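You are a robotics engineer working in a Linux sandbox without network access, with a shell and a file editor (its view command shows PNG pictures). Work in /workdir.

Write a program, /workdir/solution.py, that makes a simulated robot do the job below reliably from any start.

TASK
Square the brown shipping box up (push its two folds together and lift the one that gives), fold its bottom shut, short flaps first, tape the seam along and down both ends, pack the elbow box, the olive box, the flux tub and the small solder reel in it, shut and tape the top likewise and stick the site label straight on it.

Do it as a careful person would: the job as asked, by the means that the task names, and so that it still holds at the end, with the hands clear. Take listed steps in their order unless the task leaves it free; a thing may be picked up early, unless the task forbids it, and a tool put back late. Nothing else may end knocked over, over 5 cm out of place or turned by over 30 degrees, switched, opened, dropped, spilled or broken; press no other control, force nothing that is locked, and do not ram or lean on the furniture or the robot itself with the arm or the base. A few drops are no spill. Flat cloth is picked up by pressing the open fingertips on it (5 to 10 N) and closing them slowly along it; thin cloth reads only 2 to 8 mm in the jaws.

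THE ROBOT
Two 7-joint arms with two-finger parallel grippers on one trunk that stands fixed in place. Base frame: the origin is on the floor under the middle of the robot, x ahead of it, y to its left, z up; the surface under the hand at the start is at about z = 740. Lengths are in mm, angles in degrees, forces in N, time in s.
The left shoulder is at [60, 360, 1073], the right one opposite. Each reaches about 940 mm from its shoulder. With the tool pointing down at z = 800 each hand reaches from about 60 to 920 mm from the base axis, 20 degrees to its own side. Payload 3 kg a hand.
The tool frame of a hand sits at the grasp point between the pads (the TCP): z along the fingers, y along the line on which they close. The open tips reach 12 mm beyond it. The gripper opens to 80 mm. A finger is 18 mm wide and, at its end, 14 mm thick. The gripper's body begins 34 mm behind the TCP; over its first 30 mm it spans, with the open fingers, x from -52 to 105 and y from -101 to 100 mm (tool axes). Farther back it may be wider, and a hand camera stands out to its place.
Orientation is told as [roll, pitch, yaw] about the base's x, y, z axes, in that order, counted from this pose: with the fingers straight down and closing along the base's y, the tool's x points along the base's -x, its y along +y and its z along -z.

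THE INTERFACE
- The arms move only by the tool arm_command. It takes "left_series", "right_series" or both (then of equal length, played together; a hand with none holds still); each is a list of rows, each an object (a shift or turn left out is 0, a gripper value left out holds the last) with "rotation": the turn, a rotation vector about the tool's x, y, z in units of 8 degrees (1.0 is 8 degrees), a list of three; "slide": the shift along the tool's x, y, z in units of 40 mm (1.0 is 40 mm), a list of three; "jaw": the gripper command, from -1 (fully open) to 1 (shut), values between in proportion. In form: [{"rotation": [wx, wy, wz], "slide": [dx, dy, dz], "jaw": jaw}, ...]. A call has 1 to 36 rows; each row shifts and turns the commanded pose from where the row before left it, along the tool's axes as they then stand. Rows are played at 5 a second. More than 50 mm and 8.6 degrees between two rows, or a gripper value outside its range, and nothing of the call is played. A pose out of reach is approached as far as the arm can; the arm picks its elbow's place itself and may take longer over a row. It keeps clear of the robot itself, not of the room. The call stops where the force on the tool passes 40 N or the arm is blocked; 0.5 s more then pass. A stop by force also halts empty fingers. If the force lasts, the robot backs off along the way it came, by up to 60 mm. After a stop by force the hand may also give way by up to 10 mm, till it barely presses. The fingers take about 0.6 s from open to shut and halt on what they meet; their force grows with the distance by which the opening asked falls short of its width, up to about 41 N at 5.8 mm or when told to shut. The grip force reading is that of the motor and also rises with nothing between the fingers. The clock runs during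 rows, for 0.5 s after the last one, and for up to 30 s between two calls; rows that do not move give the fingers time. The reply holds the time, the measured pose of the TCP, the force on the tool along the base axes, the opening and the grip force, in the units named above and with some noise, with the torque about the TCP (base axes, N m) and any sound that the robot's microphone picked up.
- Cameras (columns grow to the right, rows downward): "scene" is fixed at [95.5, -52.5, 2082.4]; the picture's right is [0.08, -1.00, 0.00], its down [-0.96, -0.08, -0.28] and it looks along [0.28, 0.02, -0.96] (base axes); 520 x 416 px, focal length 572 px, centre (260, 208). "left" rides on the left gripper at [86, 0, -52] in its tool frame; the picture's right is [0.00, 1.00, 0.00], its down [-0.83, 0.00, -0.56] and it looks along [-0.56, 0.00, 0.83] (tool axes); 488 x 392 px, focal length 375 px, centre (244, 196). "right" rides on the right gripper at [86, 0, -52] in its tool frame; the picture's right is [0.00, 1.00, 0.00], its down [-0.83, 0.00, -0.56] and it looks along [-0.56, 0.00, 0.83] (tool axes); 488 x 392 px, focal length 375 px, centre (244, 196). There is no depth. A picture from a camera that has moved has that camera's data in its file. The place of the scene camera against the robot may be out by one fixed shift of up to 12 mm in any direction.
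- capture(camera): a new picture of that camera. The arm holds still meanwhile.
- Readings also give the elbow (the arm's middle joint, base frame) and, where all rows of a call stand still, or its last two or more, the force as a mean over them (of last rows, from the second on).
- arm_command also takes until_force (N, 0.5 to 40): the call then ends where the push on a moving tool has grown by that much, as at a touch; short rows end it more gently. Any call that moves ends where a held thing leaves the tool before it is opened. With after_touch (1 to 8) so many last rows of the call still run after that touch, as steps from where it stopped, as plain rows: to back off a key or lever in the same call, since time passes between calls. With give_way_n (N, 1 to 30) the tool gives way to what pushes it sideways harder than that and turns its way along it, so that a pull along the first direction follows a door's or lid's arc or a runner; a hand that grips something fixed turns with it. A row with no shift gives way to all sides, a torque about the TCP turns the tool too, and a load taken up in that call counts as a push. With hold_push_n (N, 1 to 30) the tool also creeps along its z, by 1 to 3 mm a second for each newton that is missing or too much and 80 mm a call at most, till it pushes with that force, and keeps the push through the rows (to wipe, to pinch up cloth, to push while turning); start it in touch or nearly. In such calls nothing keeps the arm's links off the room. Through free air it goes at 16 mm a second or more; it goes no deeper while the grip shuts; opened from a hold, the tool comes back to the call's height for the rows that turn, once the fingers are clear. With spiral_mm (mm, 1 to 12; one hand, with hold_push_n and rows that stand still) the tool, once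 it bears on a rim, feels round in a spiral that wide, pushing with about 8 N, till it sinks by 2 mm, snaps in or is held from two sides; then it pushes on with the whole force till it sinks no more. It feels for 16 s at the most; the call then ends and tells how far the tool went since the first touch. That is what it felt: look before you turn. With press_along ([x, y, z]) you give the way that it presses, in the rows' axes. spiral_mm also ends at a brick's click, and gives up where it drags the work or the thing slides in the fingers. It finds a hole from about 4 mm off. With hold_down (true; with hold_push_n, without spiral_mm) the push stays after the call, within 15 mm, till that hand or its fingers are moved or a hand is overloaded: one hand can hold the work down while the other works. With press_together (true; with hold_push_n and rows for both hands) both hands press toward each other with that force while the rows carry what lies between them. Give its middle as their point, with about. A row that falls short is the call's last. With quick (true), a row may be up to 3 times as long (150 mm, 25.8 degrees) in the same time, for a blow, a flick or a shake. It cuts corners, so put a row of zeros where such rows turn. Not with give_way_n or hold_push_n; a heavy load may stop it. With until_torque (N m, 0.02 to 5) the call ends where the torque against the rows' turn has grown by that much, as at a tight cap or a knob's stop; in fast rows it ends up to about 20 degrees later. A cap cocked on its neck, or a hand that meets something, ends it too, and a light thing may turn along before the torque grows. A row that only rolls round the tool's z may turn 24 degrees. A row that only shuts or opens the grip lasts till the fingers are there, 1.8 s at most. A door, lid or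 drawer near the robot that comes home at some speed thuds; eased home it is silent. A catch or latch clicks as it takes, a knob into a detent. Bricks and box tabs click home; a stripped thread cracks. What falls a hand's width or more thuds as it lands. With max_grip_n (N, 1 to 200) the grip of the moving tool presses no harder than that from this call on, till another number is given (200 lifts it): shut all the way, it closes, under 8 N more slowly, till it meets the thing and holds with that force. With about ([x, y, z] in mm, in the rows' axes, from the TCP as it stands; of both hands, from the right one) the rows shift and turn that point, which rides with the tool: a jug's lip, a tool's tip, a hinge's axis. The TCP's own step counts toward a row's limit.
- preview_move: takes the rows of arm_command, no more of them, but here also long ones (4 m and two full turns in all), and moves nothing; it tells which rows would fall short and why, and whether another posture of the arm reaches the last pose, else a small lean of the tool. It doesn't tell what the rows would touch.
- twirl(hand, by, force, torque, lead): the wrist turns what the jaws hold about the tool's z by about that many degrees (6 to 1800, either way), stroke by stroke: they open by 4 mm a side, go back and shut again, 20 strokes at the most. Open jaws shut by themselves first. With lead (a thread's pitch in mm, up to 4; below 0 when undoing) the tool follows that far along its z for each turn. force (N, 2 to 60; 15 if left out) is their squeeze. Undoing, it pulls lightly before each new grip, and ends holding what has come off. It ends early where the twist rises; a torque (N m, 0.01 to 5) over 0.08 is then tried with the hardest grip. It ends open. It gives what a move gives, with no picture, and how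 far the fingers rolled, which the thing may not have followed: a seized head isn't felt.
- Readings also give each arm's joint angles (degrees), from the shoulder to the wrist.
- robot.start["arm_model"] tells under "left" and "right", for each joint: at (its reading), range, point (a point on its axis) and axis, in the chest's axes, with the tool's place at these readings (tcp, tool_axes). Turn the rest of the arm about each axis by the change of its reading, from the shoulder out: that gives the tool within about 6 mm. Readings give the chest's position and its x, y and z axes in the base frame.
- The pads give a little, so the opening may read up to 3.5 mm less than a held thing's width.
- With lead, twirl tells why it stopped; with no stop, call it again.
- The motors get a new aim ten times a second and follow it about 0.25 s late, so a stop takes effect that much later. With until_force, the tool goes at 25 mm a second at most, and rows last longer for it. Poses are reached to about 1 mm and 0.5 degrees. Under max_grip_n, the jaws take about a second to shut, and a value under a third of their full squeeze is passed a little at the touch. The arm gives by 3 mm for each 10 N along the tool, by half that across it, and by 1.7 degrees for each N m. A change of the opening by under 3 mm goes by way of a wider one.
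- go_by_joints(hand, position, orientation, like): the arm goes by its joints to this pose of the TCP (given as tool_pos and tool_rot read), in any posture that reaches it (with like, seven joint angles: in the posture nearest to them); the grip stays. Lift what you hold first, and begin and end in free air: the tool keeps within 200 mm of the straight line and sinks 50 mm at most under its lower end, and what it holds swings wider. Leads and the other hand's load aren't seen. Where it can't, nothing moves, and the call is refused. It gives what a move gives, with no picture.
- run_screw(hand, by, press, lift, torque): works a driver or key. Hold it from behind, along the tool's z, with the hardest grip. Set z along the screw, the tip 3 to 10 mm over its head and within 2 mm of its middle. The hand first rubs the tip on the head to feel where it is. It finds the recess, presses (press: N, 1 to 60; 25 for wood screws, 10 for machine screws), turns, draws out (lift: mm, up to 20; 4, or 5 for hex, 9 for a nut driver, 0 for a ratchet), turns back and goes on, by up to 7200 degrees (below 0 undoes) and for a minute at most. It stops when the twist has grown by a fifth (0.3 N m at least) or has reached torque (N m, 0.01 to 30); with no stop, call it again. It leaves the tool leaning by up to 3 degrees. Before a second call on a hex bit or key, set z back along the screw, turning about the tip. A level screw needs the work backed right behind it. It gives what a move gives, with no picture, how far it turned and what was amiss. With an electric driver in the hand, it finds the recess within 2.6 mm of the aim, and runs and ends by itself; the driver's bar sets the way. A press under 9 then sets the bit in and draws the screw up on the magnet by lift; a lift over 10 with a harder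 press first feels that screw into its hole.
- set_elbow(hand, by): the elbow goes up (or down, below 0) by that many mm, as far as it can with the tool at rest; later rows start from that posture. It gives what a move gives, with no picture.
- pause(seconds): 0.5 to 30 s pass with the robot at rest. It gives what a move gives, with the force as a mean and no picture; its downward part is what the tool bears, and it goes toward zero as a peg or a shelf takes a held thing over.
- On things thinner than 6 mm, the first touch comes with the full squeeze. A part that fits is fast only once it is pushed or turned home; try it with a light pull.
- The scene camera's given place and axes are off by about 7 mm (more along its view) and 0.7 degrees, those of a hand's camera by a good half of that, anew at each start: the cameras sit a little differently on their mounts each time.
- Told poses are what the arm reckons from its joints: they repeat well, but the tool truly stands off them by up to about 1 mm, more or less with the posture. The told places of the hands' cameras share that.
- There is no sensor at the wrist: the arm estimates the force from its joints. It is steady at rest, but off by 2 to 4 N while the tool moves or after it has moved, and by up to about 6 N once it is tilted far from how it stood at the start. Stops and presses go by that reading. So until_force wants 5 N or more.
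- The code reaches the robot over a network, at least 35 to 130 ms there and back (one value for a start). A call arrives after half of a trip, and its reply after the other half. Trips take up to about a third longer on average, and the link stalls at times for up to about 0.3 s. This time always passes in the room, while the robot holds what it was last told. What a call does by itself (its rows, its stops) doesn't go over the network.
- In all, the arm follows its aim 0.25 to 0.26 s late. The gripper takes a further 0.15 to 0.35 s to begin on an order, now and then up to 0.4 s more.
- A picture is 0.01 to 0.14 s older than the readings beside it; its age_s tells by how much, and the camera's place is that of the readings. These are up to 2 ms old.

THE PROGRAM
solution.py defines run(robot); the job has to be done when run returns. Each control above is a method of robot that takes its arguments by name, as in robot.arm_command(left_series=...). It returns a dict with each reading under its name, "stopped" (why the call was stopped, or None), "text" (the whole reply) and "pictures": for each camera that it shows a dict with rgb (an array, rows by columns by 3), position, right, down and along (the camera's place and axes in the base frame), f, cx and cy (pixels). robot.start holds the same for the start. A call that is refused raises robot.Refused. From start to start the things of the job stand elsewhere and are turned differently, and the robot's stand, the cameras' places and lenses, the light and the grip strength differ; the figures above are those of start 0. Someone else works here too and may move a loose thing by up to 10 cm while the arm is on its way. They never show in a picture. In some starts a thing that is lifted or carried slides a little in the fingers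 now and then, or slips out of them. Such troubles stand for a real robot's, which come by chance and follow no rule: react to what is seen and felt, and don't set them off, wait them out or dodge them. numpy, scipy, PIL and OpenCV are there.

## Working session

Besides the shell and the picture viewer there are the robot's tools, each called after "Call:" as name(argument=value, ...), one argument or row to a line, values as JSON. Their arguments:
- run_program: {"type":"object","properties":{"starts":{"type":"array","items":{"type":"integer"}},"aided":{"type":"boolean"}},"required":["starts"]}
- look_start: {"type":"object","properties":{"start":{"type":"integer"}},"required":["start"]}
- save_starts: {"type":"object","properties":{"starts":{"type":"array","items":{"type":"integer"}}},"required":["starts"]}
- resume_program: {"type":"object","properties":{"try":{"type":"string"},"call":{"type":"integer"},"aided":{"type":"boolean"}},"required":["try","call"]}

Start 0 reads:
t: 0.0
left_tool_pos: [531.9, 233.2, 1074.6]
left_tool_rot: [0.0, 0.0, 0.1]
left_ft_force: [0.0, 0.0, 0.0]
left_wrist_torque: [0.0, 0.0, 0.0]
left_finger_gap: 79.9
left_finger_force: 0.1
left_joint angles: [8.6, -10.2, 6.2, 129.5, 1.3, 60.6, 14.1]
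left_elbow: [82.9, 346.9, 1399.1]
right_tool_pos: [560.5, -144.3, 1040.7]
right_tool_rot: [0.0, 0.0, 0.1]
right_ft_force: [0.0, 0.0, 0.0]
right_wrist_torque: [0.0, 0.0, 0.0]
right_finger_gap: 79.9
right_finger_force: 0.0
right_joint angles: [18.9, 1.3, 4.4, 121.6, -0.1, 57.1, 23.3]
right_elbow: [142.8, -325.2, 1387.0]
chest position: [0.0, 0.1, 1073.0]
chest axes: [[1.0, 0.0004, 0.0], [-0.0004, 1.0, 0.0], [0.0, 0.0, 1.0]]
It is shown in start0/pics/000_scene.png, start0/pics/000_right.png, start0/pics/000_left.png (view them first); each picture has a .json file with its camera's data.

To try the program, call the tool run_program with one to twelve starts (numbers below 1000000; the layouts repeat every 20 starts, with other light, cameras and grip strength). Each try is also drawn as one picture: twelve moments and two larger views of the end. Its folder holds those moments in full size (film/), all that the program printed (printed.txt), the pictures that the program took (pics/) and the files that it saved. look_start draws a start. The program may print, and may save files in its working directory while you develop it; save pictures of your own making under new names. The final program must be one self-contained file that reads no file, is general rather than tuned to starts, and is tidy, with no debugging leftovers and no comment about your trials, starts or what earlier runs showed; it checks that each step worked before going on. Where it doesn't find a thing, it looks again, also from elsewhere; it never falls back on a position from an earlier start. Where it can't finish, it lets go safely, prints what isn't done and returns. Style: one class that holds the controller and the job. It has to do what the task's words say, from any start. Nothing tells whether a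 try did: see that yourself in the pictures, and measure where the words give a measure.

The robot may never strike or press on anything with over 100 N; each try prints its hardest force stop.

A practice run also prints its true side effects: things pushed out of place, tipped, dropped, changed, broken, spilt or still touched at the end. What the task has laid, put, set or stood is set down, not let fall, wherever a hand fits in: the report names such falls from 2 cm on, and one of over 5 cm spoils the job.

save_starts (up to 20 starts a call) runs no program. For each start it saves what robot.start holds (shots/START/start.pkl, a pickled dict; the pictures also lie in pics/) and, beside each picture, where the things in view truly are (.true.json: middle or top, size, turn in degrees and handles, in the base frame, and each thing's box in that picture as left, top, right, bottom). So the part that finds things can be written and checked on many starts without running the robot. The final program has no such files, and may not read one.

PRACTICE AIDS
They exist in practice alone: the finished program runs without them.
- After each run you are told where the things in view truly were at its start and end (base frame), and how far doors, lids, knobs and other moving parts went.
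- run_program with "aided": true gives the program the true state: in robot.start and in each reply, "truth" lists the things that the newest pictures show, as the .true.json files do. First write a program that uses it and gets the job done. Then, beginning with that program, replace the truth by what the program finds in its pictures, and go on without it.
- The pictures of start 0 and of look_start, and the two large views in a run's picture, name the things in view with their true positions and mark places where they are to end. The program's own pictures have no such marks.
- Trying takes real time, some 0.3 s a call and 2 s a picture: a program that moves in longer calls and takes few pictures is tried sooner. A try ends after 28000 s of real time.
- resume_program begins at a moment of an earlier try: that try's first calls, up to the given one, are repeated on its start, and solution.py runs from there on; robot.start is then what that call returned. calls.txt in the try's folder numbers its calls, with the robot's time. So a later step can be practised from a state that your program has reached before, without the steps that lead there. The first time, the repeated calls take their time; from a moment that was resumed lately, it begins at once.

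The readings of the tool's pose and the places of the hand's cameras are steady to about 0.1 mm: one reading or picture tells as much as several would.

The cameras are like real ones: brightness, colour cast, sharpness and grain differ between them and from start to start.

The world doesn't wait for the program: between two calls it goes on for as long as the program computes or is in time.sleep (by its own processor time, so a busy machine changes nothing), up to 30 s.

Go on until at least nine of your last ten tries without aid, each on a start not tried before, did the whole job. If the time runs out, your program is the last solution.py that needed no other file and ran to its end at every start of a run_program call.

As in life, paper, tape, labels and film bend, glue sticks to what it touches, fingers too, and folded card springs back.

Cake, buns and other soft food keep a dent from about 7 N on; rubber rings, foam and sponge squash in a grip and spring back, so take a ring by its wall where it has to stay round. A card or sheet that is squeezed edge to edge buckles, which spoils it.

```bash
cd /workdir; ls -laR . | head -50; cat start0/pics/*.json | head -200
```

```text
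.:
total 16
drwxr-xr-x  4 agent agent 4096 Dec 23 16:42 .
drwxr-xr-x 22 root  root  4096 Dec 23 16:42 ..
drwxr-xr-x  2 agent agent 4096 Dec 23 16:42 pics
drwxr-xr-x  3 agent agent 4096 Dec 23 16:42 start0

./pics:
total 8
drwxr-xr-x 2 agent agent 4096 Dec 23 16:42 .
drwxr-xr-x 4 agent agent 4096 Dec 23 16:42 ..

./start0:
total 12
drwxr-xr-x 3 agent agent 4096 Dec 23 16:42 .
drwxr-xr-x 4 agent agent 4096 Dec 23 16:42 ..
drwxr-xr-x 2 agent agent 4096 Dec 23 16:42 pics

./start0/pics:
total 856
drwxr-xr-x 2 agent agent   4096 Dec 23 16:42 .
drwxr-xr-x 3 agent agent   4096 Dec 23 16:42 ..
-rw-r--r-- 1 agent agent    193 Jan  1  1970 000_left.json
-rw-r--r-- 1 agent agent 270395 Jan  1  1970 000_left.png
-rw-r--r-- 1 agent agent    195 Jan  1  1970 000_right.json
-rw-r--r-- 1 agent agent 267651 Jan  1  1970 000_right.png
-rw-r--r-- 1 agent agent    191 Jan  1  1970 000_scene.json
-rw-r--r-- 1 agent agent 309750 Jan  1  1970 000_scene.png
{"position": [445.4, 233.0, 1126.3], "right": [-0.001, 1.0, -0.0001], "down": [0.8267, 0.0008, 0.5627], "along": [0.5627, 0.0005, -0.8267], "f": 375.2, "cx": 244.0, "cy": 196.0, "age_s": 0.103}{"position": [474.3, -143.8, 1092.2], "right": [-0.0008, 1.0, -0.0002], "down": [0.8264, 0.0008, 0.5629], "along": [0.5629, 0.0002, -0.8265], "f": 375.2, "cx": 244.0, "cy": 196.0, "age_s": 0.117}{"position": [95.5, -52.5, 2082.4], "right": [0.0795, -0.9968, 0.0], "down": [-0.957, -0.0764, -0.2799], "along": [0.279, 0.0223, -0.96], "f": 571.5, "cx": 260.0, "cy": 208.0, "age_s": 0.099}
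```

View /workdir/start0/pics/000_scene.png

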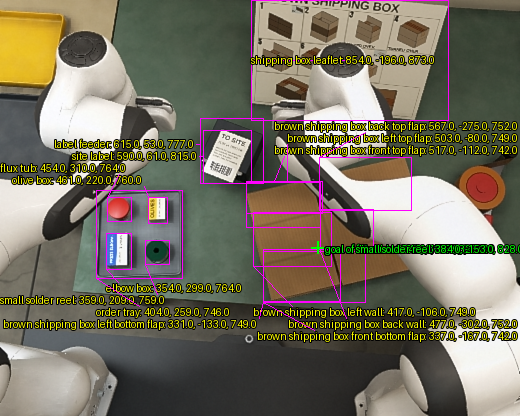

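View /workdir/start0/pics/000_right.png

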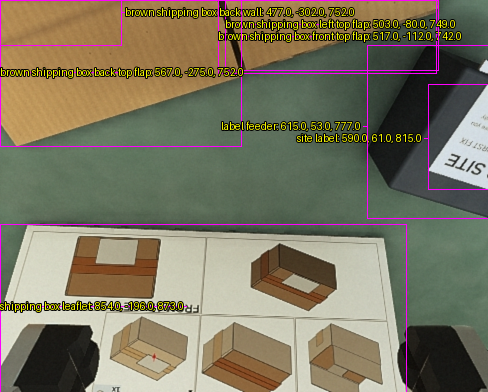

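View /workdir/start0/pics/000_left.png

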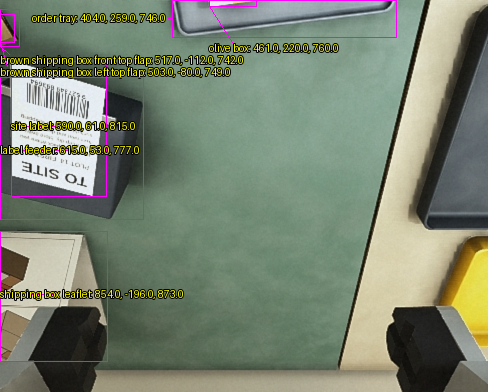

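Call:
save_starts(
  starts=[0,1,2,3,4,5,6,7,8,9,10,11,12,13,14,15,16,17,18,19],
)

```text
shots/0: start.pkl, pics/000_scene.true.json, pics/000_right.true.json, pics/000_left.true.json
shots/1: start.pkl, pics/000_scene.true.json, pics/000_right.true.json, pics/000_left.true.json
shots/2: start.pkl, pics/000_scene.true.json, pics/000_right.true.json, pics/000_left.true.json
shots/3: start.pkl, pics/000_scene.true.json, pics/000_right.true.json, pics/000_left.true.json
shots/4: start.pkl, pics/000_scene.true.json, pics/000_right.true.json, pics/000_left.true.json
shots/5: start.pkl, pics/000_scene.true.json, pics/000_right.true.json, pics/000_left.true.json
shots/6: start.pkl, pics/000_scene.true.json, pics/000_right.true.json, pics/000_left.true.json
shots/7: start.pkl, pics/000_scene.true.json, pics/000_right.true.json, pics/000_left.true.json
shots/8: start.pkl, pics/000_scene.true.json, pics/000_right.true.json, pics/000_left.true.json
shots/9: start.pkl, pics/000_scene.true.json, pics/000_right.true.json, pics/000_left.true.json
shots/10: start.pkl, pics/000_scene.true.json, pics/000_right.true.json, pics/000_left.true.json
shots/11: start.pkl, pics/000_scene.true.json, pics/000_right.true.json, pics/000_left.true.json
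shots/12: start.pkl, pics/000_scene.true.json, pics/000_right.true.json, pics/000_left.true.json
shots/13: start.pkl, pics/000_scene.true.json, pics/000_right.true.json, pics/000_left.true.json
shots/14: start.pkl, pics/000_scene.true.json, pics/000_right.true.json, pics/000_left.true.json
shots/15: start.pkl, pics/000_scene.true.json, pics/000_right.true.json, pics/000_left.true.json
shots/16: start.pkl, pics/000_scene.true.json, pics/000_right.true.json, pics/000_left.true.json
shots/17: start.pkl, pics/000_scene.true.json, pics/000_right.true.json, pics/000_left.true.json
shots/18: start.pkl, pics/000_scene.true.json, pics/000_right.true.json, pics/000_left.true.json
shots/19: start.pkl, pics/000_scene.true.json, pics/000_right.true.json, pics/000_left.true.json
```

```bash
cd /workdir; ls -R shots | head -40; nproc; free -g; python3 -V; python3 -c "import cv2, scipy, numpy; print(cv2.__version__, scipy.__version__, numpy.__version__)"; pip list 2>/dev/null
```

```text
shots:
0
1
10
11
12
13
14
15
16
17
18
19
2
3
4
5
6
7
8
9

shots/0:
pics
start.pkl

shots/0/pics:
000_left.json
000_left.png
000_left.true.json
000_right.json
000_right.png
000_right.true.json
000_scene.json
000_scene.png
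000_scene.true.json

shots/1:
pics
start.pkl
2
               total        used        free      shared  buff/cache   available
Mem:               3           0           3           0           0           3
Swap:              0           0           0
Python 3.13.15
4.12.0 1.16.1 2.3.5
```

```bash
cd /workdir; cat shots/0/pics/000_scene.true.json; echo; python3 -c "
import pickle
d=pickle.load(open('shots/0/start.pkl','rb'))
for k,v in d.items():
    if k=='pictures': print(k,{a:{c:(e if c!='rgb' else e.shape) for c,e in b.items()} for a,b in v.items()})
    else: print(k,v)
"
```

```text
{"time_s": 0.0, "things": [{"name": "elbow box", "centre": [354.0, 299.0, 764.0], "size": [76.0, 48.0, 40.0], "yaw": 6.0, "tilt": 0, "foot_top_z": [744.0, 784.0], "box": [106, 233, 131, 269]}, {"name": "brown shipping box inside", "top": [384.0, -153.0, 828.0], "size": [228.0, 158.0], "yaw": -73.0}, {"name": "olive box", "centre": [461.0, 220.0, 760.0], "size": [54.0, 40.0, 32.0], "yaw": 6.0, "tilt": 0, "foot_top_z": [744.0, 776.0], "box": [148, 197, 167, 223]}, {"name": "flux tub", "centre": [454.0, 310.0, 764.0], "size": [52.0, 52.0, 40.0], "yaw": 6.0, "tilt": 0, "foot_top_z": [744.0, 784.0], "box": [107, 197, 131, 221]}, {"name": "small solder reel", "centre": [359.0, 209.0, 759.0], "size": [52.0, 50.0, 30.0], "yaw": 6.0, "tilt": 0, "foot_top_z": [744.0, 774.0], "box": [145, 240, 169, 264]}, {"name": "site label", "centre": [590.0, 61.0, 815.0], "size": [76.0, 114.0, 0.0], "yaw": -108.0, "tilt": 0, "foot_top_z": [814.0, 816.0], "box": [203, 130, 251, 183]}, {"name": "brown shipping box front top flap", "centre": [517.0, -112.0, 742.0], "handles": [[550.0, -102.0, 742.0]], "moves": "turns", "axis": [0.29, -0.96, 0.0], "pivot": [475.0, -125.0, 742.0], "now": 0.0, "shut_open": [90.0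, 0.0], "box": [246, 181, 322, 213]}, {"name": "brown shipping box left top flap", "centre": [503.0, -80.0, 749.0], "handles": [[536.0, -70.0, 749.0]], "moves": "turns", "axis": [-0.29, 0.96, -0.03], "pivot": [461.0, -93.0, 749.0], "now": 0.0, "shut_open": [90.0, 0.0], "box": [246, 182, 320, 227]}, {"name": "brown shipping box back top flap", "centre": [567.0, -275.0, 752.0], "handles": [[600.0, -264.0, 752.0]], "moves": "turns", "axis": [-0.29, 0.96, 0.0], "pivot": [525.0, -287.0, 752.0], "now": 0.0, "shut_open": [90.0, 0.0], "box": [319, 157, 411, 210]}, {"name": "brown shipping box left wall", "centre": [417.0, -106.0, 749.0], "moves": "turns", "axis": [-0.96, -0.29, 0.0], "pivot": [442.0, -188.0, 750.0], "now": 2.0, "shut_open": [90.0, 0.0], "box": [253, 212, 331, 266]}, {"name": "label feeder", "centre": [615.0, 53.0, 777.0], "size": [120.0, 118.0, 75.0], "yaw": -108.0, "tilt": 0, "foot_top_z": [740.0, 815.0], "box": [200, 118, 263, 183]}, {"name": "brown shipping box back wall", "centre": [477.0, -302.0, 752.0], "moves": "turns", "axis": [-0.96, -0.29, 0.0], "pivot": [512.0, -417.0, 750.0], "now": 178.0, "shut_open": [90.0, 0.0], "box": [320, 209, 373, 251]}, {"name": "order tray", "centre": [404.0, 259.0, 746.0], "size": [210.0, 200.0, 12.0], "yaw": 6.0, "tilt": 0, "foot_top_z": [740.0, 752.0], "box": [96, 190, 182, 278]}, {"name": "shipping box leaflet", "centre": [854.0, -196.0, 873.0], "size": [420.0, 193.0, 265.0], "yaw": -93.0, "tilt": 0, "foot_top_z": [740.0, 1005.0], "box": [251, 0, 448, 120]}, {"name": "brown shipping box left bottom flap", "centre": [331.0, -133.0, 749.0], "handles": [[305.0, -169.0, 750.0]], "moves": "turns", "axis": [0.29, -0.96, 0.03], "pivot": [372.0, -120.0, 749.0], "now": 0.0, "shut_open": [90.0, 0.0], "box": [263, 249, 340, 301]},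 {"name": "brown shipping box front bottom flap", "centre": [337.0, -167.0, 742.0], "handles": [[293.0, -140.0, 742.0]], "moves": "turns", "axis": [-0.29, 0.96, 0.0], "pivot": [379.0, -155.0, 742.0], "now": 0.0, "shut_open": [90.0, 0.0], "box": [263, 251, 365, 302]}]}
stopped None
text t: 0.0
left_tool_pos: [531.9, 233.2, 1074.6]
left_tool_rot: [0.0, 0.0, 0.1]
left_ft_force: [0.0, 0.0, 0.0]
left_wrist_torque: [0.0, 0.0, 0.0]
left_finger_gap: 79.9
left_finger_force: 0.1
left_joint angles: [8.6, -10.2, 6.2, 129.5, 1.3, 60.6, 14.1]
left_elbow: [82.9, 346.9, 1399.1]
right_tool_pos: [560.5, -144.3, 1040.7]
right_tool_rot: [0.0, 0.0, 0.1]
right_ft_force: [0.0, 0.0, 0.0]
right_wrist_torque: [0.0, 0.0, 0.0]
right_finger_gap: 79.9
right_finger_force: 0.0
right_joint angles: [18.9, 1.3, 4.4, 121.6, -0.1, 57.1, 23.3]
right_elbow: [142.8, -325.2, 1387.0]
chest position: [0.0, 0.1, 1073.0]
chest axes: [[1.0, 0.0004, 0.0], [-0.0004, 1.0, 0.0], [0.0, 0.0, 1.0]]
t 0.0
left_tool_pos [531.9, 233.2, 1074.6]
left_tool_rot [0.0, 0.0, 0.1]
left_ft_force [0.0, 0.0, 0.0]
left_wrist_torque [0.0, 0.0, 0.0]
left_finger_gap 79.9
left_finger_force 0.1
left_joint angles [8.6, -10.2, 6.2, 129.5, 1.3, 60.6, 14.1]
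left_elbow [82.9, 346.9, 1399.1]
right_tool_pos [560.5, -144.3, 1040.7]
right_tool_rot [0.0, 0.0, 0.1]
right_ft_force [0.0, 0.0, 0.0]
right_wrist_torque [0.0, 0.0, 0.0]
right_finger_gap 79.9
right_finger_force 0.0
right_joint angles [18.9, 1.3, 4.4, 121.6, -0.1, 57.1, 23.3]
right_elbow [142.8, -325.2, 1387.0]
chest position [0.0, 0.1, 1073.0]
chest axes [[1.0, 0.0004, 0.0], [-0.0004, 1.0, 0.0], [0.0, 0.0, 1.0]]
pictures {'scene': {'position': array([  95.5,  -52.5, 2082.4]), 'right': array([ 0.0795, -0.9968,  0.    ]), 'down': array([-0.957 , -0.0764, -0.2799]), 'along': array([ 0.279 ,  0.0223, -0.96  ]), 'f': 571.5, 'cx': 260.0, 'cy': 208.0, 'age_s': 0.099, 'rgb': (416, 520, 3)}, 'right': {'position': array([ 474.3, -143.8, 1092.2]), 'right': array([-8.e-04,  1.e+00, -2.e-04]), 'down': array([8.264e-01, 8.000e-04, 5.629e-01]), 'along': array([ 5.629e-01,  2.000e-04, -8.265e-01]), 'f': 375.2, 'cx': 244.0, 'cy': 196.0, 'age_s': 0.117, 'rgb': (392, 488, 3)}, 'left': {'position': array([ 445.4,  233. , 1126.3]), 'right': array([-1.e-03,  1.e+00, -1.e-04]), 'down': array([8.267e-01, 8.000e-04, 5.627e-01]), 'along': array([ 5.627e-01,  5.000e-04, -8.267e-01]), 'f': 375.2, 'cx': 244.0, 'cy': 196.0, 'age_s': 0.103, 'rgb': (392, 488, 3)}}
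arm_model {'left': {'at': [8.55, -10.16, 6.25, 129.54, 1.26, 60.58, 14.12], 'range': [[-164.0, 164.0], [-99.0, 99.0], [-164.0, 164.0], [6.0, 174.0], [-164.0, 164.0], [-33.0, 179.0], [-209.0, 119.0]], 'point': [[60.0, 360.0, 0.0], [60.0, 360.0, 0.0], [4.9, 368.3, 311.0], [83.4, 347.4, 325.5], [446.6, 254.4, 208.6], [446.6, 254.4, 208.6], [531.9, 233.0, 101.6]], 'axis': [[0.0, 0.0, -1.0], [0.1487, 0.9889, 0.0], [0.1745, -0.0262, -0.9843], [0.2537, 0.9671, 0.0192], [-0.8448, 0.2119, 0.4914], [0.2433, 0.9699, 0.0001], [0.0002, -0.0001, 1.0]], 'slides': [False, False, False, False, False, False, False], 'tcp': [531.9, 233.0, 1.6], 'tool_axes': [[-1.0, -0.0007, 0.0002], [-0.0007, 1.0, 0.0001], [-0.0002, 0.0001, -1.0]]}, 'right': {'at': [18.94, 1.32, 4.37, 121.61, -0.11, 57.09, 23.32], 'range': [[-164.0, 164.0], [-99.0, 99.0], [-164.0, 164.0], [6.0, 174.0], [-164.0, 164.0], [-33.0, 179.0], [-209.0, 119.0]], 'point': [[60.0, -360.0, 0.0], [60.0, -360.0, 0.0], [66.9, -357.6, 315.9], [142.6, -325.0, 314.0], [479.7, -179.5, 174.6], [479.7, -179.5, 174.6], [560.5, -144.6, 67.6]], 'axis': [[0.0, 0.0, 1.0], [-0.3245, 0.9459, 0.0], [0.0218, 0.0075, 0.9997], [-0.3956, 0.9184, 0.0018], [0.7706, 0.333, -0.5435], [-0.3966, 0.918, 0.0001], [-0.0002, 0.0, -1.0]], 'slides': [False, False, False, False, False, False, False], 'tcp': [560.5, -144.6, -32.4], 'tool_axes': [[-1.0, -0.0007, 0.0002], [-0.0007, 1.0, 0.0], [-0.0002, 0.0, -1.0]]}}
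```

```bash
cd /workdir; mkdir -p v; python3 -c "
from PIL import Image
for g in range(0,20,6):
    W=Image.new('RGB',(520*3,416*2))
    for i in range(g,min(20,g+6)):
        W.paste(Image.open(f'shots/{i}/pics/000_scene.png'),((i-g)%3*520,(i-g)//3*416))
    W.save(f'v/sc{g}.png')
"
```

```text
(no output)
```

View /workdir/v/sc0.png

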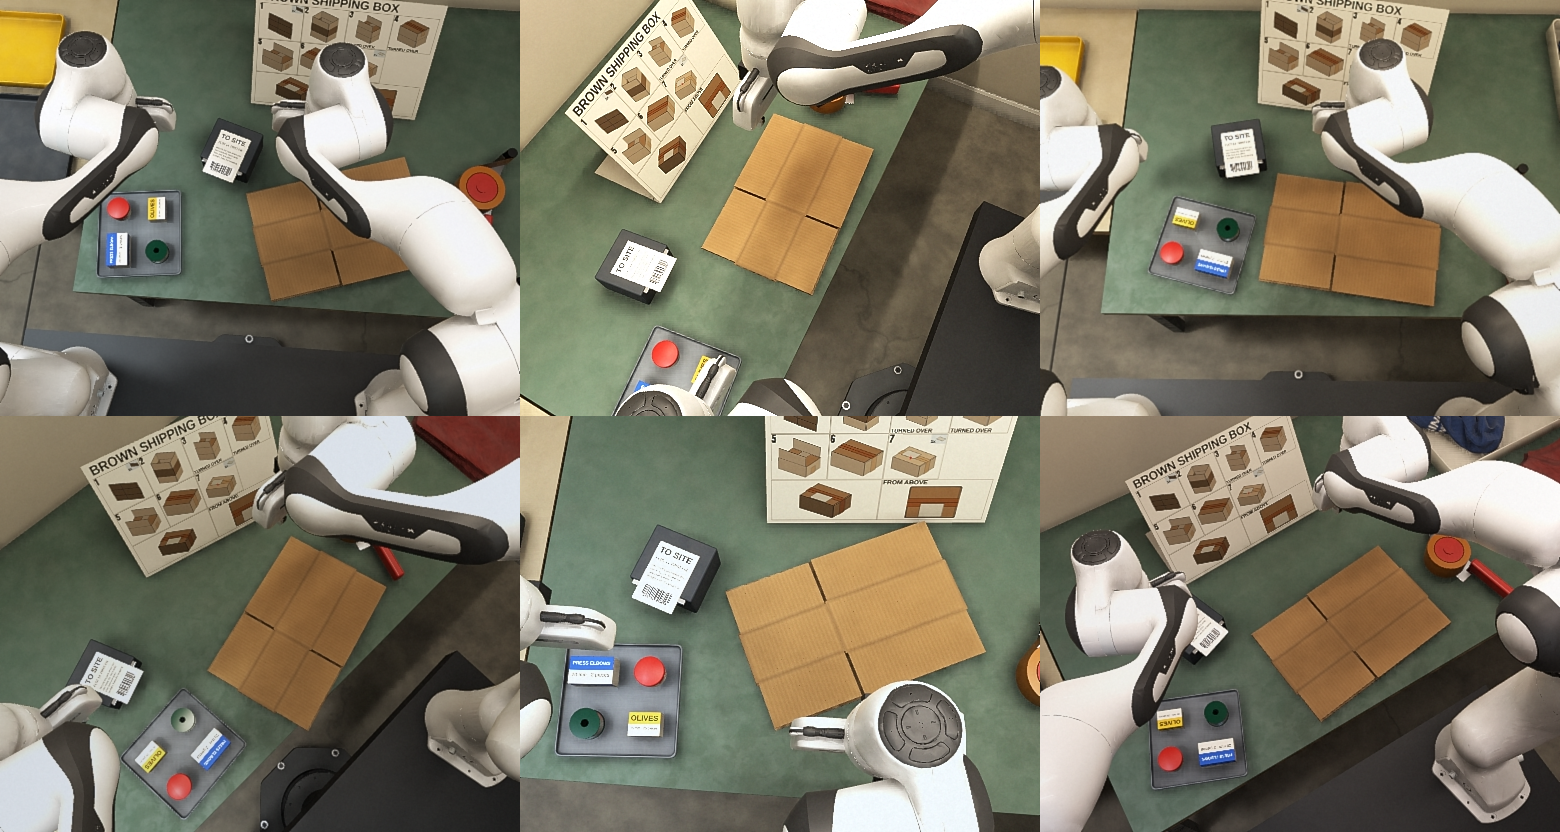

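View /workdir/v/sc6.png

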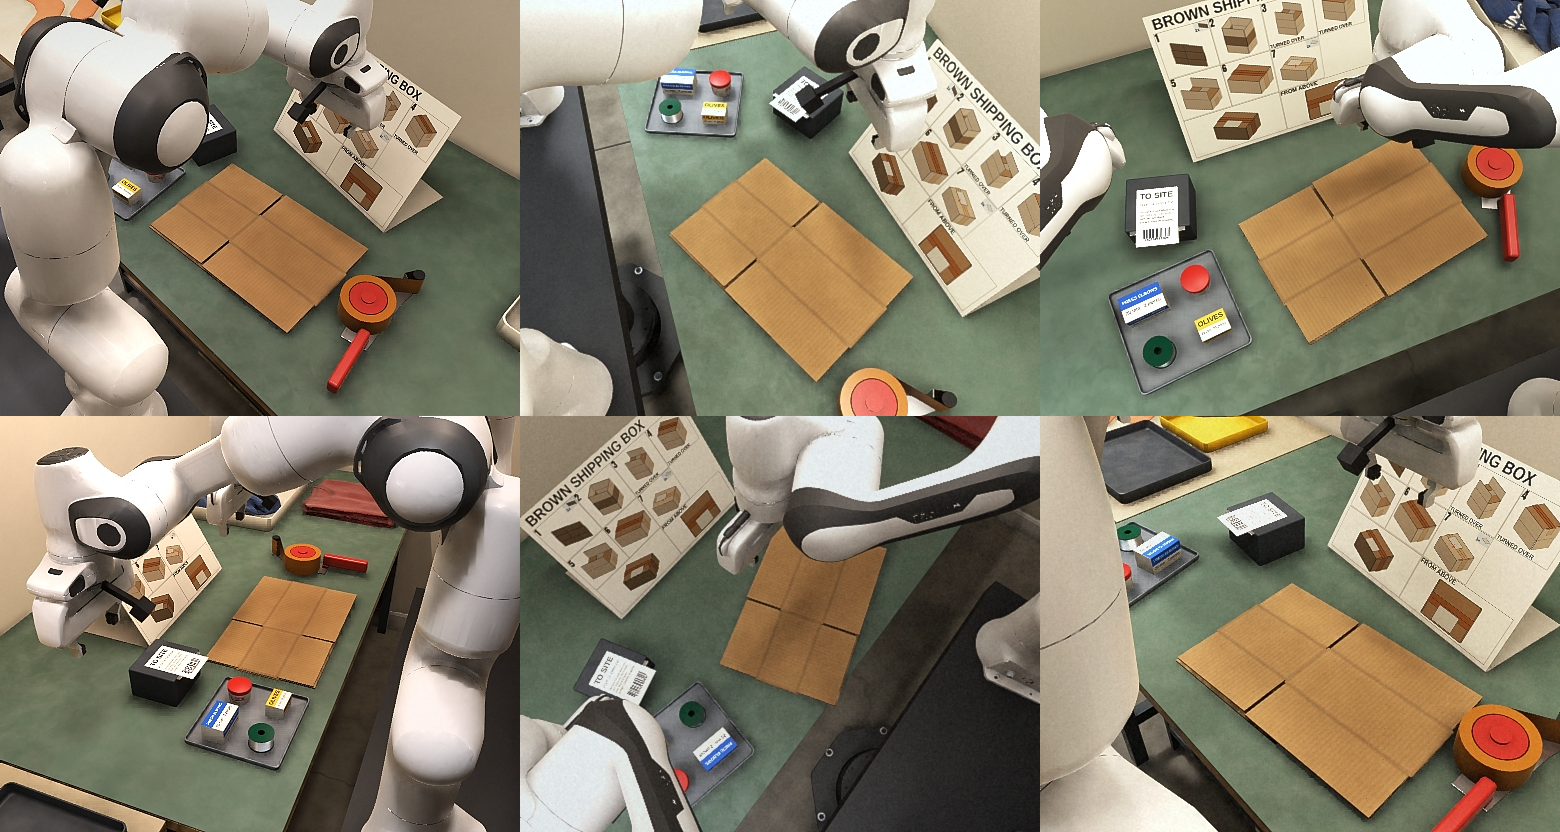

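View /workdir/v/sc12.png

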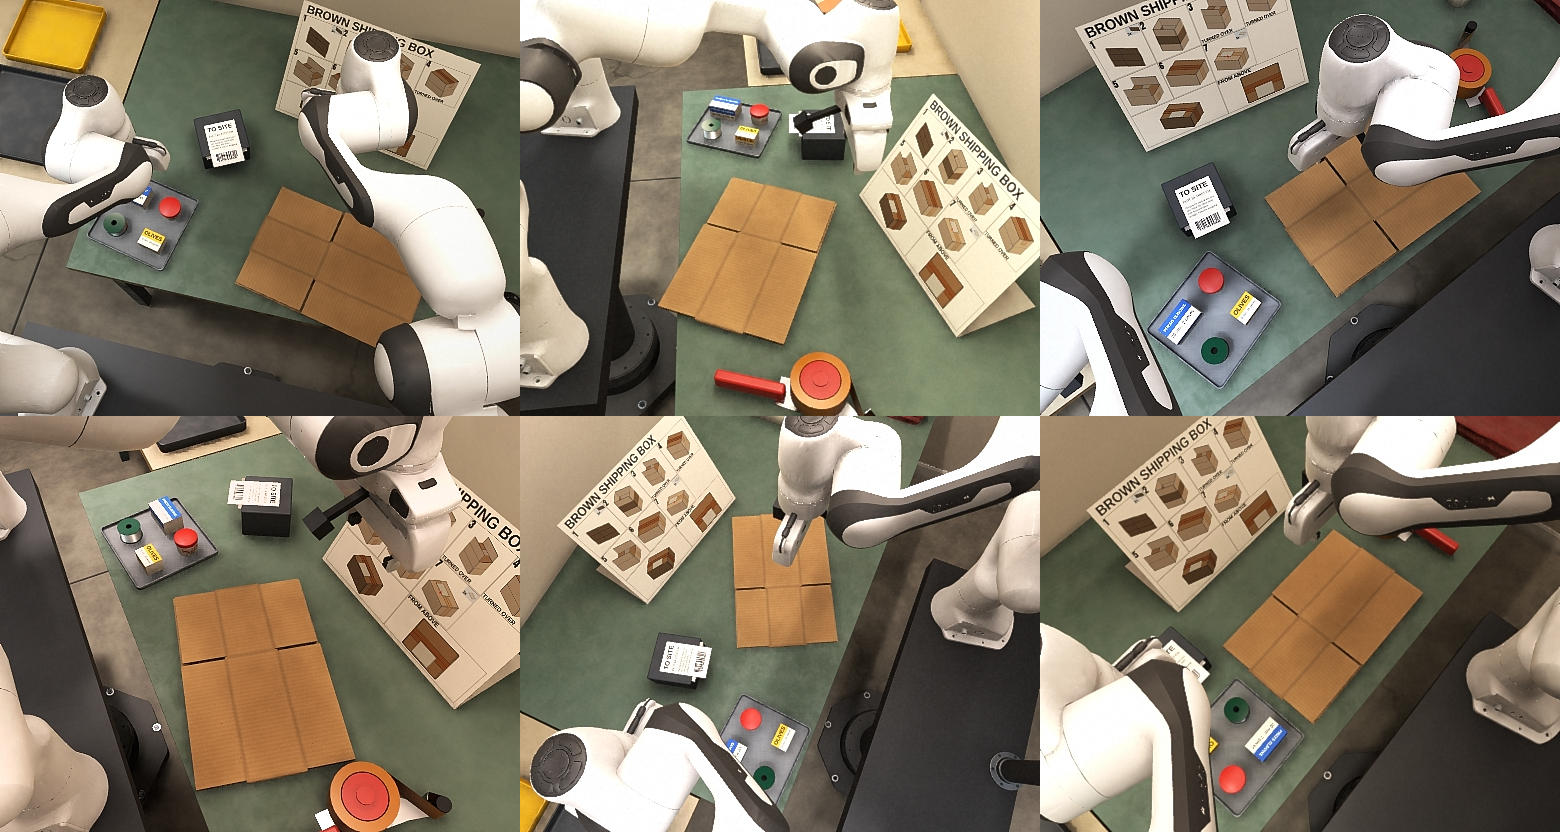

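```bash
cd /workdir; python3 -c "
import json,pickle
names=set()
for i in range(20):
    th={}
    for c in ['scene','left','right']:
        for t in json.load(open(f'shots/{i}/pics/000_{c}.true.json'))['things']:
            th[t['name']]=t
    names|=set(th)
    d=pickle.load(open(f'shots/{i}/start.pkl','rb'))
    print('==',i,d['pictures']['scene']['position'],d['pictures']['scene']['f'],d['left_tool_pos'],d['right_tool_pos'],d['chest position'],d['chest axes'][0])
    for n,t in sorted(th.items()):
        if 'flap' in n or 'wall' in n: continue
        print('   ',n,t.get('centre',t.get('top')),t.get('size'),t.get('yaw'),t.get('handles',''))
print(names)
" | head -230
```

```text
== 0 [  95.5  -52.5 2082.4] 571.5 [531.9, 233.2, 1074.6] [560.5, -144.3, 1040.7] [0.0, 0.1, 1073.0] [1.0, 0.0004, 0.0]
    brown shipping box inside [384.0, -153.0, 828.0] [228.0, 158.0] -73.0 
    elbow box [354.0, 299.0, 764.0] [76.0, 48.0, 40.0] 6.0 
    flux tub [454.0, 310.0, 764.0] [52.0, 52.0, 40.0] 6.0 
    label feeder [615.0, 53.0, 777.0] [120.0, 118.0, 75.0] -108.0 
    olive box [461.0, 220.0, 760.0] [54.0, 40.0, 32.0] 6.0 
    order tray [404.0, 259.0, 746.0] [210.0, 200.0, 12.0] 6.0 
    shipping box leaflet [854.0, -196.0, 873.0] [420.0, 193.0, 265.0] -93.0 
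    site label [590.0, 61.0, 815.0] [76.0, 114.0, 0.0] -108.0 
    small solder reel [359.0, 209.0, 759.0] [52.0, 50.0, 30.0] 6.0 
== 1 [ 353.8  191.6 1779.9] 478.7 [474.0, 234.6, 992.2] [625.0, -294.5, 1074.3] [0.0, 0.1, 1073.1] [1.0, 0.0004, 0.0]
    brown shipping box inside [527.0, -209.0, 828.0] [228.0, 158.0] -87.0 
    elbow box [623.0, 253.0, 764.0] [76.0, 48.0, 40.0] -83.0 
    flux tub [635.0, 154.0, 764.0] [52.0, 52.0, 40.0] -83.0 
    olive box [545.0, 146.0, 760.0] [54.0, 40.0, 32.0] -83.0 
    order tray [583.0, 203.0, 746.0] [210.0, 200.0, 12.0] -83.0 
    shipping box leaflet [945.0, -343.0, 873.0] [420.0, 193.0, 265.0] -89.0 
    site label [762.0, 26.0, 815.0] [76.0, 114.0, 0.0] -84.0 
    small solder reel [533.0, 248.0, 759.0] [52.0, 50.0, 30.0] -83.0 
== 2 [ 112.7    2.2 2041.3] 571.5 [543.3, 381.5, 1050.6] [628.0, -123.1, 1008.4] [0.0, -0.1, 1072.9] [1.0, 0.0004, 0.0]
    brown shipping box inside [458.0, -36.0, 828.0] [228.0, 158.0] -98.0 
    elbow box [415.0, 194.0, 764.0] [76.0, 48.0, 40.0] 76.0 
    flux tub [438.0, 291.0, 764.0] [52.0, 52.0, 40.0] 76.0 
    olive box [525.0, 267.0, 760.0] [54.0, 40.0, 32.0] 76.0 
    order tray [469.0, 227.0, 746.0] [210.0, 200.0, 12.0] 76.0 
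    shipping box leaflet [915.0, -111.0, 873.0] [420.0, 193.0, 265.0] -98.0 
    site label [675.0, 143.0, 815.0] [76.0, 114.0, 0.0] -80.0 
    small solder reel [501.0, 167.0, 759.0] [52.0, 50.0, 30.0] 76.0 
== 3 [ 342.    15.8 1741. ] 417.5 [573.5, 236.1, 1019.0] [590.9, -331.8, 1075.8] [0.1, -0.0, 1073.0] [1.0, 0.0004, 0.0]
    brown shipping box inside [401.0, -185.0, 828.0] [228.0, 158.0] -74.0 
    elbow box [404.0, 86.0, 764.0] [76.0, 48.0, 40.0] 96.0 
    flux tub [394.0, 186.0, 764.0] [52.0, 52.0, 40.0] 96.0 
    label feeder [686.0, 149.0, 777.0] [120.0, 118.0, 75.0] -66.0 
    olive box [484.0, 192.0, 760.0] [54.0, 40.0, 32.0] 96.0 
    order tray [444.0, 136.0, 746.0] [210.0, 200.0, 12.0] 96.0 
    red tape gun [533.0, -552.0, 769.0] [307.0, 125.0, 58.0] -18.0 [[439.0, -539.0, 769.0]]
    shipping box leaflet [870.0, -298.0, 873.0] [420.0, 193.0, 265.0] -103.0 
    site label [663.0, 139.0, 815.0] [76.0, 114.0, 0.0] -66.0 
    small solder reel [494.0, 91.0, 759.0] [52.0, 50.0, 30.0] 96.0 
== 4 [ 440.  -120.9 1753.4] 563.8 [588.8, 190.2, 1044.0] [491.5, -229.5, 1000.1] [-0.1, 0.1, 1073.0] [1.0, 0.0004, 0.0]
    brown shipping box [688.0, -158.0, 742.0] [240.0, 101.0, 4.0] -66.0 
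    brown shipping box inside [647.0, -177.0, 828.0] [228.0, 158.0] -66.0 
    elbow box [593.0, 217.0, 764.0] [76.0, 48.0, 40.0] -87.0 
    flux tub [598.0, 117.0, 764.0] [52.0, 52.0, 40.0] -87.0 
    label feeder [785.0, 93.0, 777.0] [120.0, 118.0, 75.0] -109.0 
    olive box [508.0, 116.0, 760.0] [54.0, 40.0, 32.0] -87.0 
    order tray [550.0, 170.0, 746.0] [210.0, 200.0, 12.0] -87.0 
    site label [760.0, 102.0, 815.0] [76.0, 114.0, 0.0] -109.0 
    small solder reel [503.0, 217.0, 759.0] [52.0, 50.0, 30.0] -87.0 
== 5 [  37.8   97.9 2022.6] 571.5 [548.9, 123.8, 1041.5] [582.2, -369.8, 1059.9] [-0.0, 0.1, 1073.1] [1.0, 0.0004, 0.0]
    brown shipping box inside [389.0, -219.0, 828.0] [228.0, 158.0] -83.0 
    elbow box [335.0, 120.0, 764.0] [76.0, 48.0, 40.0] 68.0 
    flux tub [373.0, 213.0, 764.0] [52.0, 52.0, 40.0] 68.0 
    label feeder [621.0, 36.0, 777.0] [120.0, 118.0, 75.0] -69.0 
    olive box [455.0, 177.0, 760.0] [54.0, 40.0, 32.0] 68.0 
    order tray [394.0, 145.0, 746.0] [210.0, 200.0, 12.0] 68.0 
    red tape gun [451.0, -627.0, 769.0] [307.0, 125.0, 58.0] 13.0 [[363.0, -665.0, 769.0]]
    shipping box leaflet [865.0, -195.0, 873.0] [420.0, 193.0, 265.0] -86.0 
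    site label [597.0, 27.0, 815.0] [76.0, 114.0, 0.0] -69.0 
    small solder reel [417.0, 82.0, 759.0] [52.0, 50.0, 30.0] 68.0 
== 6 [ -52.1 -783.3 1727.6] 571.5 [622.4, 290.7, 1027.8] [633.5, -291.5, 1046.0] [0.0, 0.0, 1073.2] [1.0, 0.0, 0.0]
    brown shipping box inside [454.0, -149.0, 828.0] [228.0, 158.0] -87.0 
    elbow box [452.0, 174.0, 764.0] [76.0, 48.0, 40.0] -82.0 
    flux tub [465.0, 75.0, 764.0] [52.0, 52.0, 40.0] -82.0 
    label feeder [623.0, 76.0, 777.0] [120.0, 118.0, 75.0] -104.0 
    olive box [375.0, 66.0, 760.0] [54.0, 40.0, 32.0] -82.0 
    order tray [413.0, 124.0, 746.0] [210.0, 200.0, 12.0] -82.0 
    red tape gun [495.0, -530.0, 769.0] [307.0, 125.0, 58.0] 11.0 [[406.0, -565.0, 769.0]]
    shipping box leaflet [849.0, -226.0, 873.0] [420.0, 193.0, 265.0] -100.0 
    site label [598.0, 82.0, 815.0] [76.0, 114.0, 0.0] -104.0 
== 7 [ 338.  -608.9 1611.9] 485.7 [516.4, 222.6, 1016.5] [619.9, -203.4, 1076.6] [0.0, 0.2, 1073.0] [1.0, 0.0004, 0.0]
    brown shipping box inside [419.0, -178.0, 828.0] [228.0, 158.0] -64.0 
    elbow box [401.0, 276.0, 764.0] [76.0, 48.0, 40.0] -23.0 
    flux tub [493.0, 237.0, 764.0] [52.0, 52.0, 40.0] -23.0 
    label feeder [661.0, 101.0, 777.0] [120.0, 118.0, 75.0] -62.0 
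    olive box [456.0, 155.0, 760.0] [54.0, 40.0, 32.0] -23.0 
    order tray [425.0, 217.0, 746.0] [210.0, 200.0, 12.0] -23.0 
    shipping box leaflet [831.0, -236.0, 873.0] [420.0, 193.0, 265.0] -83.0 
    site label [638.0, 89.0, 815.0] [76.0, 114.0, 0.0] -62.0 
    small solder reel [362.0, 194.0, 759.0] [52.0, 50.0, 30.0] -23.0 
== 8 [ 181.6   57.4 1693.6] 522.3 [606.4, 249.3, 1023.6] [585.7, -260.6, 981.0] [-0.3, -0.1, 1072.9] [1.0, 0.0, 0.0]
    brown shipping box inside [433.0, -124.0, 828.0] [228.0, 158.0] -80.0 
    elbow box [491.0, 230.0, 764.0] [76.0, 48.0, 40.0] -85.0 
    flux tub [501.0, 131.0, 764.0] [52.0, 52.0, 40.0] -85.0 
    label feeder [653.0, 154.0, 777.0] [120.0, 118.0, 75.0] -104.0 
    olive box [411.0, 125.0, 760.0] [54.0, 40.0, 32.0] -85.0 
    order tray [451.0, 181.0, 746.0] [210.0, 200.0, 12.0] -85.0 
    red tape gun [477.0, -483.0, 769.0] [307.0, 125.0, 58.0] -26.0 [[385.0, -458.0, 769.0]]
    shipping box leaflet [853.0, -142.0, 873.0] [420.0, 193.0, 265.0] -90.0 
    site label [628.0, 160.0, 815.0] [76.0, 114.0, 0.0] -104.0 
    small solder reel [401.0, 227.0, 759.0] [52.0, 50.0, 30.0] -85.0 
== 9 [  76.1  975.9 1582.6] 571.5 [584.1, 381.0, 1056.3] [582.3, -153.2, 1014.7] [0.1, 0.2, 1073.0] [1.0, 0.0004, 0.0]
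    brown shipping box [445.0, -85.0, 742.0] [240.0, 101.0, 4.0] -90.0 
    brown shipping box inside [400.0, -85.0, 828.0] [228.0, 158.0] -90.0 
    elbow box [450.0, 225.0, 764.0] [76.0, 48.0, 40.0] -90.0 
    flux tub [450.0, 125.0, 764.0] [52.0, 52.0, 40.0] -90.0 
    olive box [360.0, 128.0, 760.0] [54.0, 40.0, 32.0] -90.0 
    shipping box leaflet [815.0, -170.0, 873.0] [420.0, 193.0, 265.0] -90.0 
    site label [589.0, 140.0, 815.0] [76.0, 114.0, 0.0] -90.0 
    small solder reel [360.0, 230.0, 759.0] [52.0, 50.0, 30.0] -90.0 
== 10 [ 289.5  174.9 1709.4] 444.1 [535.0, 341.8, 1019.0] [530.6, -100.1, 1080.7] [-0.0, -0.1, 1073.0] [1.0, 0.0, 0.0]
    brown shipping box inside [414.0, -96.0, 828.0] [228.0, 158.0] -72.0 
    elbow box [432.0, 214.0, 764.0] [76.0, 48.0, 40.0] 78.0 
    flux tub [452.0, 312.0, 764.0] [52.0, 52.0, 40.0] 78.0 
    label feeder [694.0, 230.0, 777.0] [120.0, 118.0, 75.0] -74.0 
    olive box [539.0, 290.0, 760.0] [54.0, 40.0, 32.0] 78.0 
    order tray [485.0, 249.0, 746.0] [210.0, 200.0, 12.0] 78.0 
    site label [669.0, 223.0, 815.0] [76.0, 114.0, 0.0] -74.0 
    small solder reel [519.0, 190.0, 759.0] [52.0, 50.0, 30.0] 78.0 
== 11 [  66.8 -601.5 1427.7] 571.5 [449.2, 350.6, 1026.0] [606.2, -166.5, 1040.9] [-0.0, 0.0, 1073.0] [1.0, 0.0004, 0.0]
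    brown shipping box inside [425.0, -90.0, 828.0] [228.0, 158.0] -86.0 
    elbow box [444.0, 267.0, 764.0] [76.0, 48.0, 40.0] -168.0 
    flux tub [346.0, 246.0, 764.0] [52.0, 52.0, 40.0] -168.0 
    label feeder [639.0, 180.0, 777.0] [120.0, 118.0, 75.0] -96.0 
    order tray [390.0, 301.0, 746.0] [210.0, 200.0, 12.0] -168.0 
    shipping box leaflet [800.0, -133.0, 873.0] [420.0, 193.0, 265.0] -96.0 
    site label [614.0, 183.0, 815.0] [76.0, 114.0, 0.0] -96.0 
    small solder reel [429.0, 356.0, 759.0] [52.0, 50.0, 30.0] -168.0 
== 12 [  89.4  -83.7 2070.2] 571.5 [503.0, 304.3, 991.1] [639.8, -133.6, 1061.7] [0.1, 0.1, 1072.9] [1.0, 0.0004, 0.0]
    brown shipping box inside [423.0, -89.0, 828.0] [228.0, 158.0] -102.0 
    elbow box [516.0, 337.0, 764.0] [76.0, 48.0, 40.0] -102.0 
    flux tub [496.0, 239.0, 764.0] [52.0, 52.0, 40.0] -102.0 
    label feeder [698.0, 159.0, 777.0] [120.0, 118.0, 75.0] -63.0 
    olive box [408.0, 260.0, 760.0] [54.0, 40.0, 32.0] -102.0 
    order tray [463.0, 302.0, 746.0] [210.0, 200.0, 12.0] -102.0 
    shipping box leaflet [886.0, -171.0, 873.0] [420.0, 193.0, 265.0] -101.0 
    site label [675.0, 148.0, 815.0] [76.0, 114.0, 0.0] -63.0 
    small solder reel [429.0, 360.0, 759.0] [52.0, 50.0, 30.0] -102.0 
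== 13 [ 471.1 -966.1 1755.6] 571.5 [575.7, 308.6, 1029.7] [658.5, -226.0, 1082.4] [-0.0, 0.1, 1073.1] [1.0, 0.0004, 0.0]
    brown shipping box inside [469.0, -77.0, 828.0] [228.0, 158.0] -114.0 
    elbow box [429.0, 324.0, 764.0] [76.0, 48.0, 40.0] -24.0 
    flux tub [521.0, 284.0, 764.0] [52.0, 52.0, 40.0] -24.0 
    label feeder [674.0, 171.0, 777.0] [120.0, 118.0, 75.0] -96.0 
    olive box [482.0, 203.0, 760.0] [54.0, 40.0, 32.0] -24.0 
    order tray [452.0, 265.0, 746.0] [210.0, 200.0, 12.0] -24.0 
    shipping box leaflet [893.0, -199.0, 873.0] [420.0, 193.0, 265.0] -74.0 
    site label [649.0, 174.0, 815.0] [76.0, 114.0, 0.0] -96.0 
    small solder reel [388.0, 244.0, 759.0] [52.0, 50.0, 30.0] -24.0 
== 14 [ 244.2  219.  1748.1] 468.5 [485.9, 467.0, 1056.9] [482.4, -50.8, 1000.1] [-0.1, 0.0, 1072.9] [1.0, 0.0, 0.0]
    brown shipping box inside [375.0, -33.0, 828.0] [228.0, 158.0] -92.0 
    elbow box [438.0, 370.0, 764.0] [76.0, 48.0, 40.0] -73.0 
    flux tub [468.0, 275.0, 764.0] [52.0, 52.0, 40.0] -73.0 
    label feeder [625.0, 197.0, 777.0] [120.0, 118.0, 75.0] -101.0 
    olive box [382.0, 251.0, 760.0] [54.0, 40.0, 32.0] -73.0 
    order tray [409.0, 314.0, 746.0] [210.0, 200.0, 12.0] -73.0 
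    site label [599.0, 202.0, 815.0] [76.0, 114.0, 0.0] -101.0 
    small solder reel [351.0, 348.0, 759.0] [52.0, 50.0, 30.0] -73.0 
== 15 [ 265.1 -690.5 1568. ] 487.3 [613.8, 228.2, 1064.1] [600.0, -327.8, 1081.0] [0.0, -0.2, 1072.8] [1.0, 0.0004, 0.0]
    brown shipping box inside [418.0, -193.0, 828.0] [228.0, 158.0] -104.0 
    elbow box [422.0, 160.0, 764.0] [76.0, 48.0, 40.0] -82.0 
    flux tub [435.0, 61.0, 764.0] [52.0, 52.0, 40.0] -82.0 
    label feeder [638.0, 78.0, 777.0] [120.0, 118.0, 75.0] -119.0 
    olive box [345.0, 52.0, 760.0] [54.0, 40.0, 32.0] -82.0 
    order tray [383.0, 109.0, 746.0] [210.0, 200.0, 12.0] -82.0 
    shipping box leaflet [813.0, -293.0, 873.0] [420.0, 193.0, 265.0] -84.0 
    site label [615.0, 90.0, 815.0] [76.0, 114.0, 0.0] -119.0 
    small solder reel [332.0, 153.0, 759.0] [52.0, 50.0, 30.0] -82.0 
== 16 [ 365.4  180.3 1732.7] 382.8 [593.7, 292.1, 997.7] [493.2, -215.8, 1073.1] [0.1, -0.1, 1073.0] [1.0, 0.0, 0.0]
    black van tray [665.0, 555.0, 755.0] [310.0, 250.0, 30.0] -90.0 
    brown shipping box inside [468.0, -204.0, 828.0] [228.0, 158.0] -63.0 
    elbow box [466.0, 238.0, 764.0] [76.0, 48.0, 40.0] -93.0 
    flux tub [460.0, 138.0, 764.0] [52.0, 52.0, 40.0] -93.0 
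    label feeder [689.0, 80.0, 777.0] [120.0, 118.0, 75.0] -75.0 
    olive box [371.0, 147.0, 760.0] [54.0, 40.0, 32.0] -93.0 
    order tray [418.0, 196.0, 746.0] [210.0, 200.0, 12.0] -93.0 
    site label [664.0, 73.0, 815.0] [76.0, 114.0, 0.0] -75.0 
    small solder reel [376.0, 248.0, 759.0] [52.0, 50.0, 30.0] -93.0 
== 17 [ 214.5  105.  1695.8] 435.1 [495.2, 187.4, 1057.8] [478.7, -257.2, 1077.8] [0.1, -0.0, 1072.9] [1.0, 0.0004, 0.0]
    brown shipping box [445.0, -135.0, 742.0] [240.0, 101.0, 4.0] -90.0 
    brown shipping box inside [400.0, -135.0, 828.0] [228.0, 158.0] -90.0 
    elbow box [359.0, 72.0, 764.0] [76.0, 48.0, 40.0] 91.0 
    flux tub [358.0, 172.0, 764.0] [52.0, 52.0, 40.0] 91.0 
    label feeder [615.0, 90.0, 777.0] [120.0, 118.0, 75.0] -90.0 
    olive box [448.0, 170.0, 760.0] [54.0, 40.0, 32.0] 91.0 
    order tray [404.0, 117.0, 746.0] [210.0, 200.0, 12.0] 91.0 
    site label [589.0, 90.0, 815.0] [76.0, 114.0, 0.0] -90.0 
    small solder reel [449.0, 68.0, 759.0] [52.0, 50.0, 30.0] 91.0 
== 18 [ 180.4   64.9 1702. ] 542.5 [461.8, 357.5, 1058.3] [588.2, -161.7, 1018.6] [0.1, -0.1, 1072.9] [1.0, 0.0004, 0.0]
    brown shipping box inside [475.0, -47.0, 828.0] [228.0, 158.0] -75.0 
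    elbow box [500.0, 263.0, 764.0] [76.0, 48.0, 40.0] -157.0 
    flux tub [407.0, 224.0, 764.0] [52.0, 52.0, 40.0] -157.0 
    olive box [375.0, 308.0, 760.0] [54.0, 40.0, 32.0] -157.0 
    order tray [441.0, 287.0, 746.0] [210.0, 200.0, 12.0] -157.0 
    red tape gun [584.0, -458.0, 769.0] [307.0, 125.0, 58.0] 17.0 [[499.0, -502.0, 769.0]]
    site label [671.0, 218.0, 815.0] [76.0, 114.0, 0.0] -86.0 
    small solder reel [470.0, 348.0, 759.0] [52.0, 50.0, 30.0] -157.0 
== 19 [ 373.    85.4 1725.3] 419.6 [640.3, 196.8, 1021.0] [540.1, -321.1, 1044.8] [-0.0, -0.2, 1073.0] [1.0, 0.0004, 0.0]
    brown shipping box inside [481.0, -181.0, 828.0] [228.0, 158.0] -114.0 
    elbow box [485.0, 100.0, 764.0] [76.0, 48.0, 40.0] -179.0 
    flux tub [385.0, 98.0, 764.0] [52.0, 52.0, 40.0] -179.0 
    label feeder [659.0, 53.0, 777.0] [120.0, 118.0, 75.0] -110.0 
    olive box [386.0, 188.0, 760.0] [54.0, 40.0, 32.0] -179.0 
    order tray [439.0, 144.0, 746.0] [210.0, 200.0, 12.0] -179.0 
    red tape gun [553.0, -529.0, 769.0] [307.0, 125.0, 58.0] -10.0 [[458.0, -530.0, 769.0]]
    site label [635.0, 61.0, 815.0] [76.0, 114.0, 0.0] -110.0 
    small solder reel [488.0, 190.0, 759.0] [52.0, 50.0, 30.0] -179.0 
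{'order tray', 'brown shipping box back top flap', 'brown shipping box back wall', 'small solder reel', 'brown shipping box right wall', 'red tape gun', 'brown shipping box front top flap', 'black van tray', 'elbow box', 'brown shipping box', 'brown shipping box right top flap', 'shipping box leaflet', 'flux tub', 'label feeder', 'brown shipping box left bottom flap', 'brown shipping box front bottom flap', 'site label', 'olive box', 'brown shipping box left wall', 'brown shipping box back bottom flap', 'brown shipping box inside', 'brown shipping box left top flap'}
```

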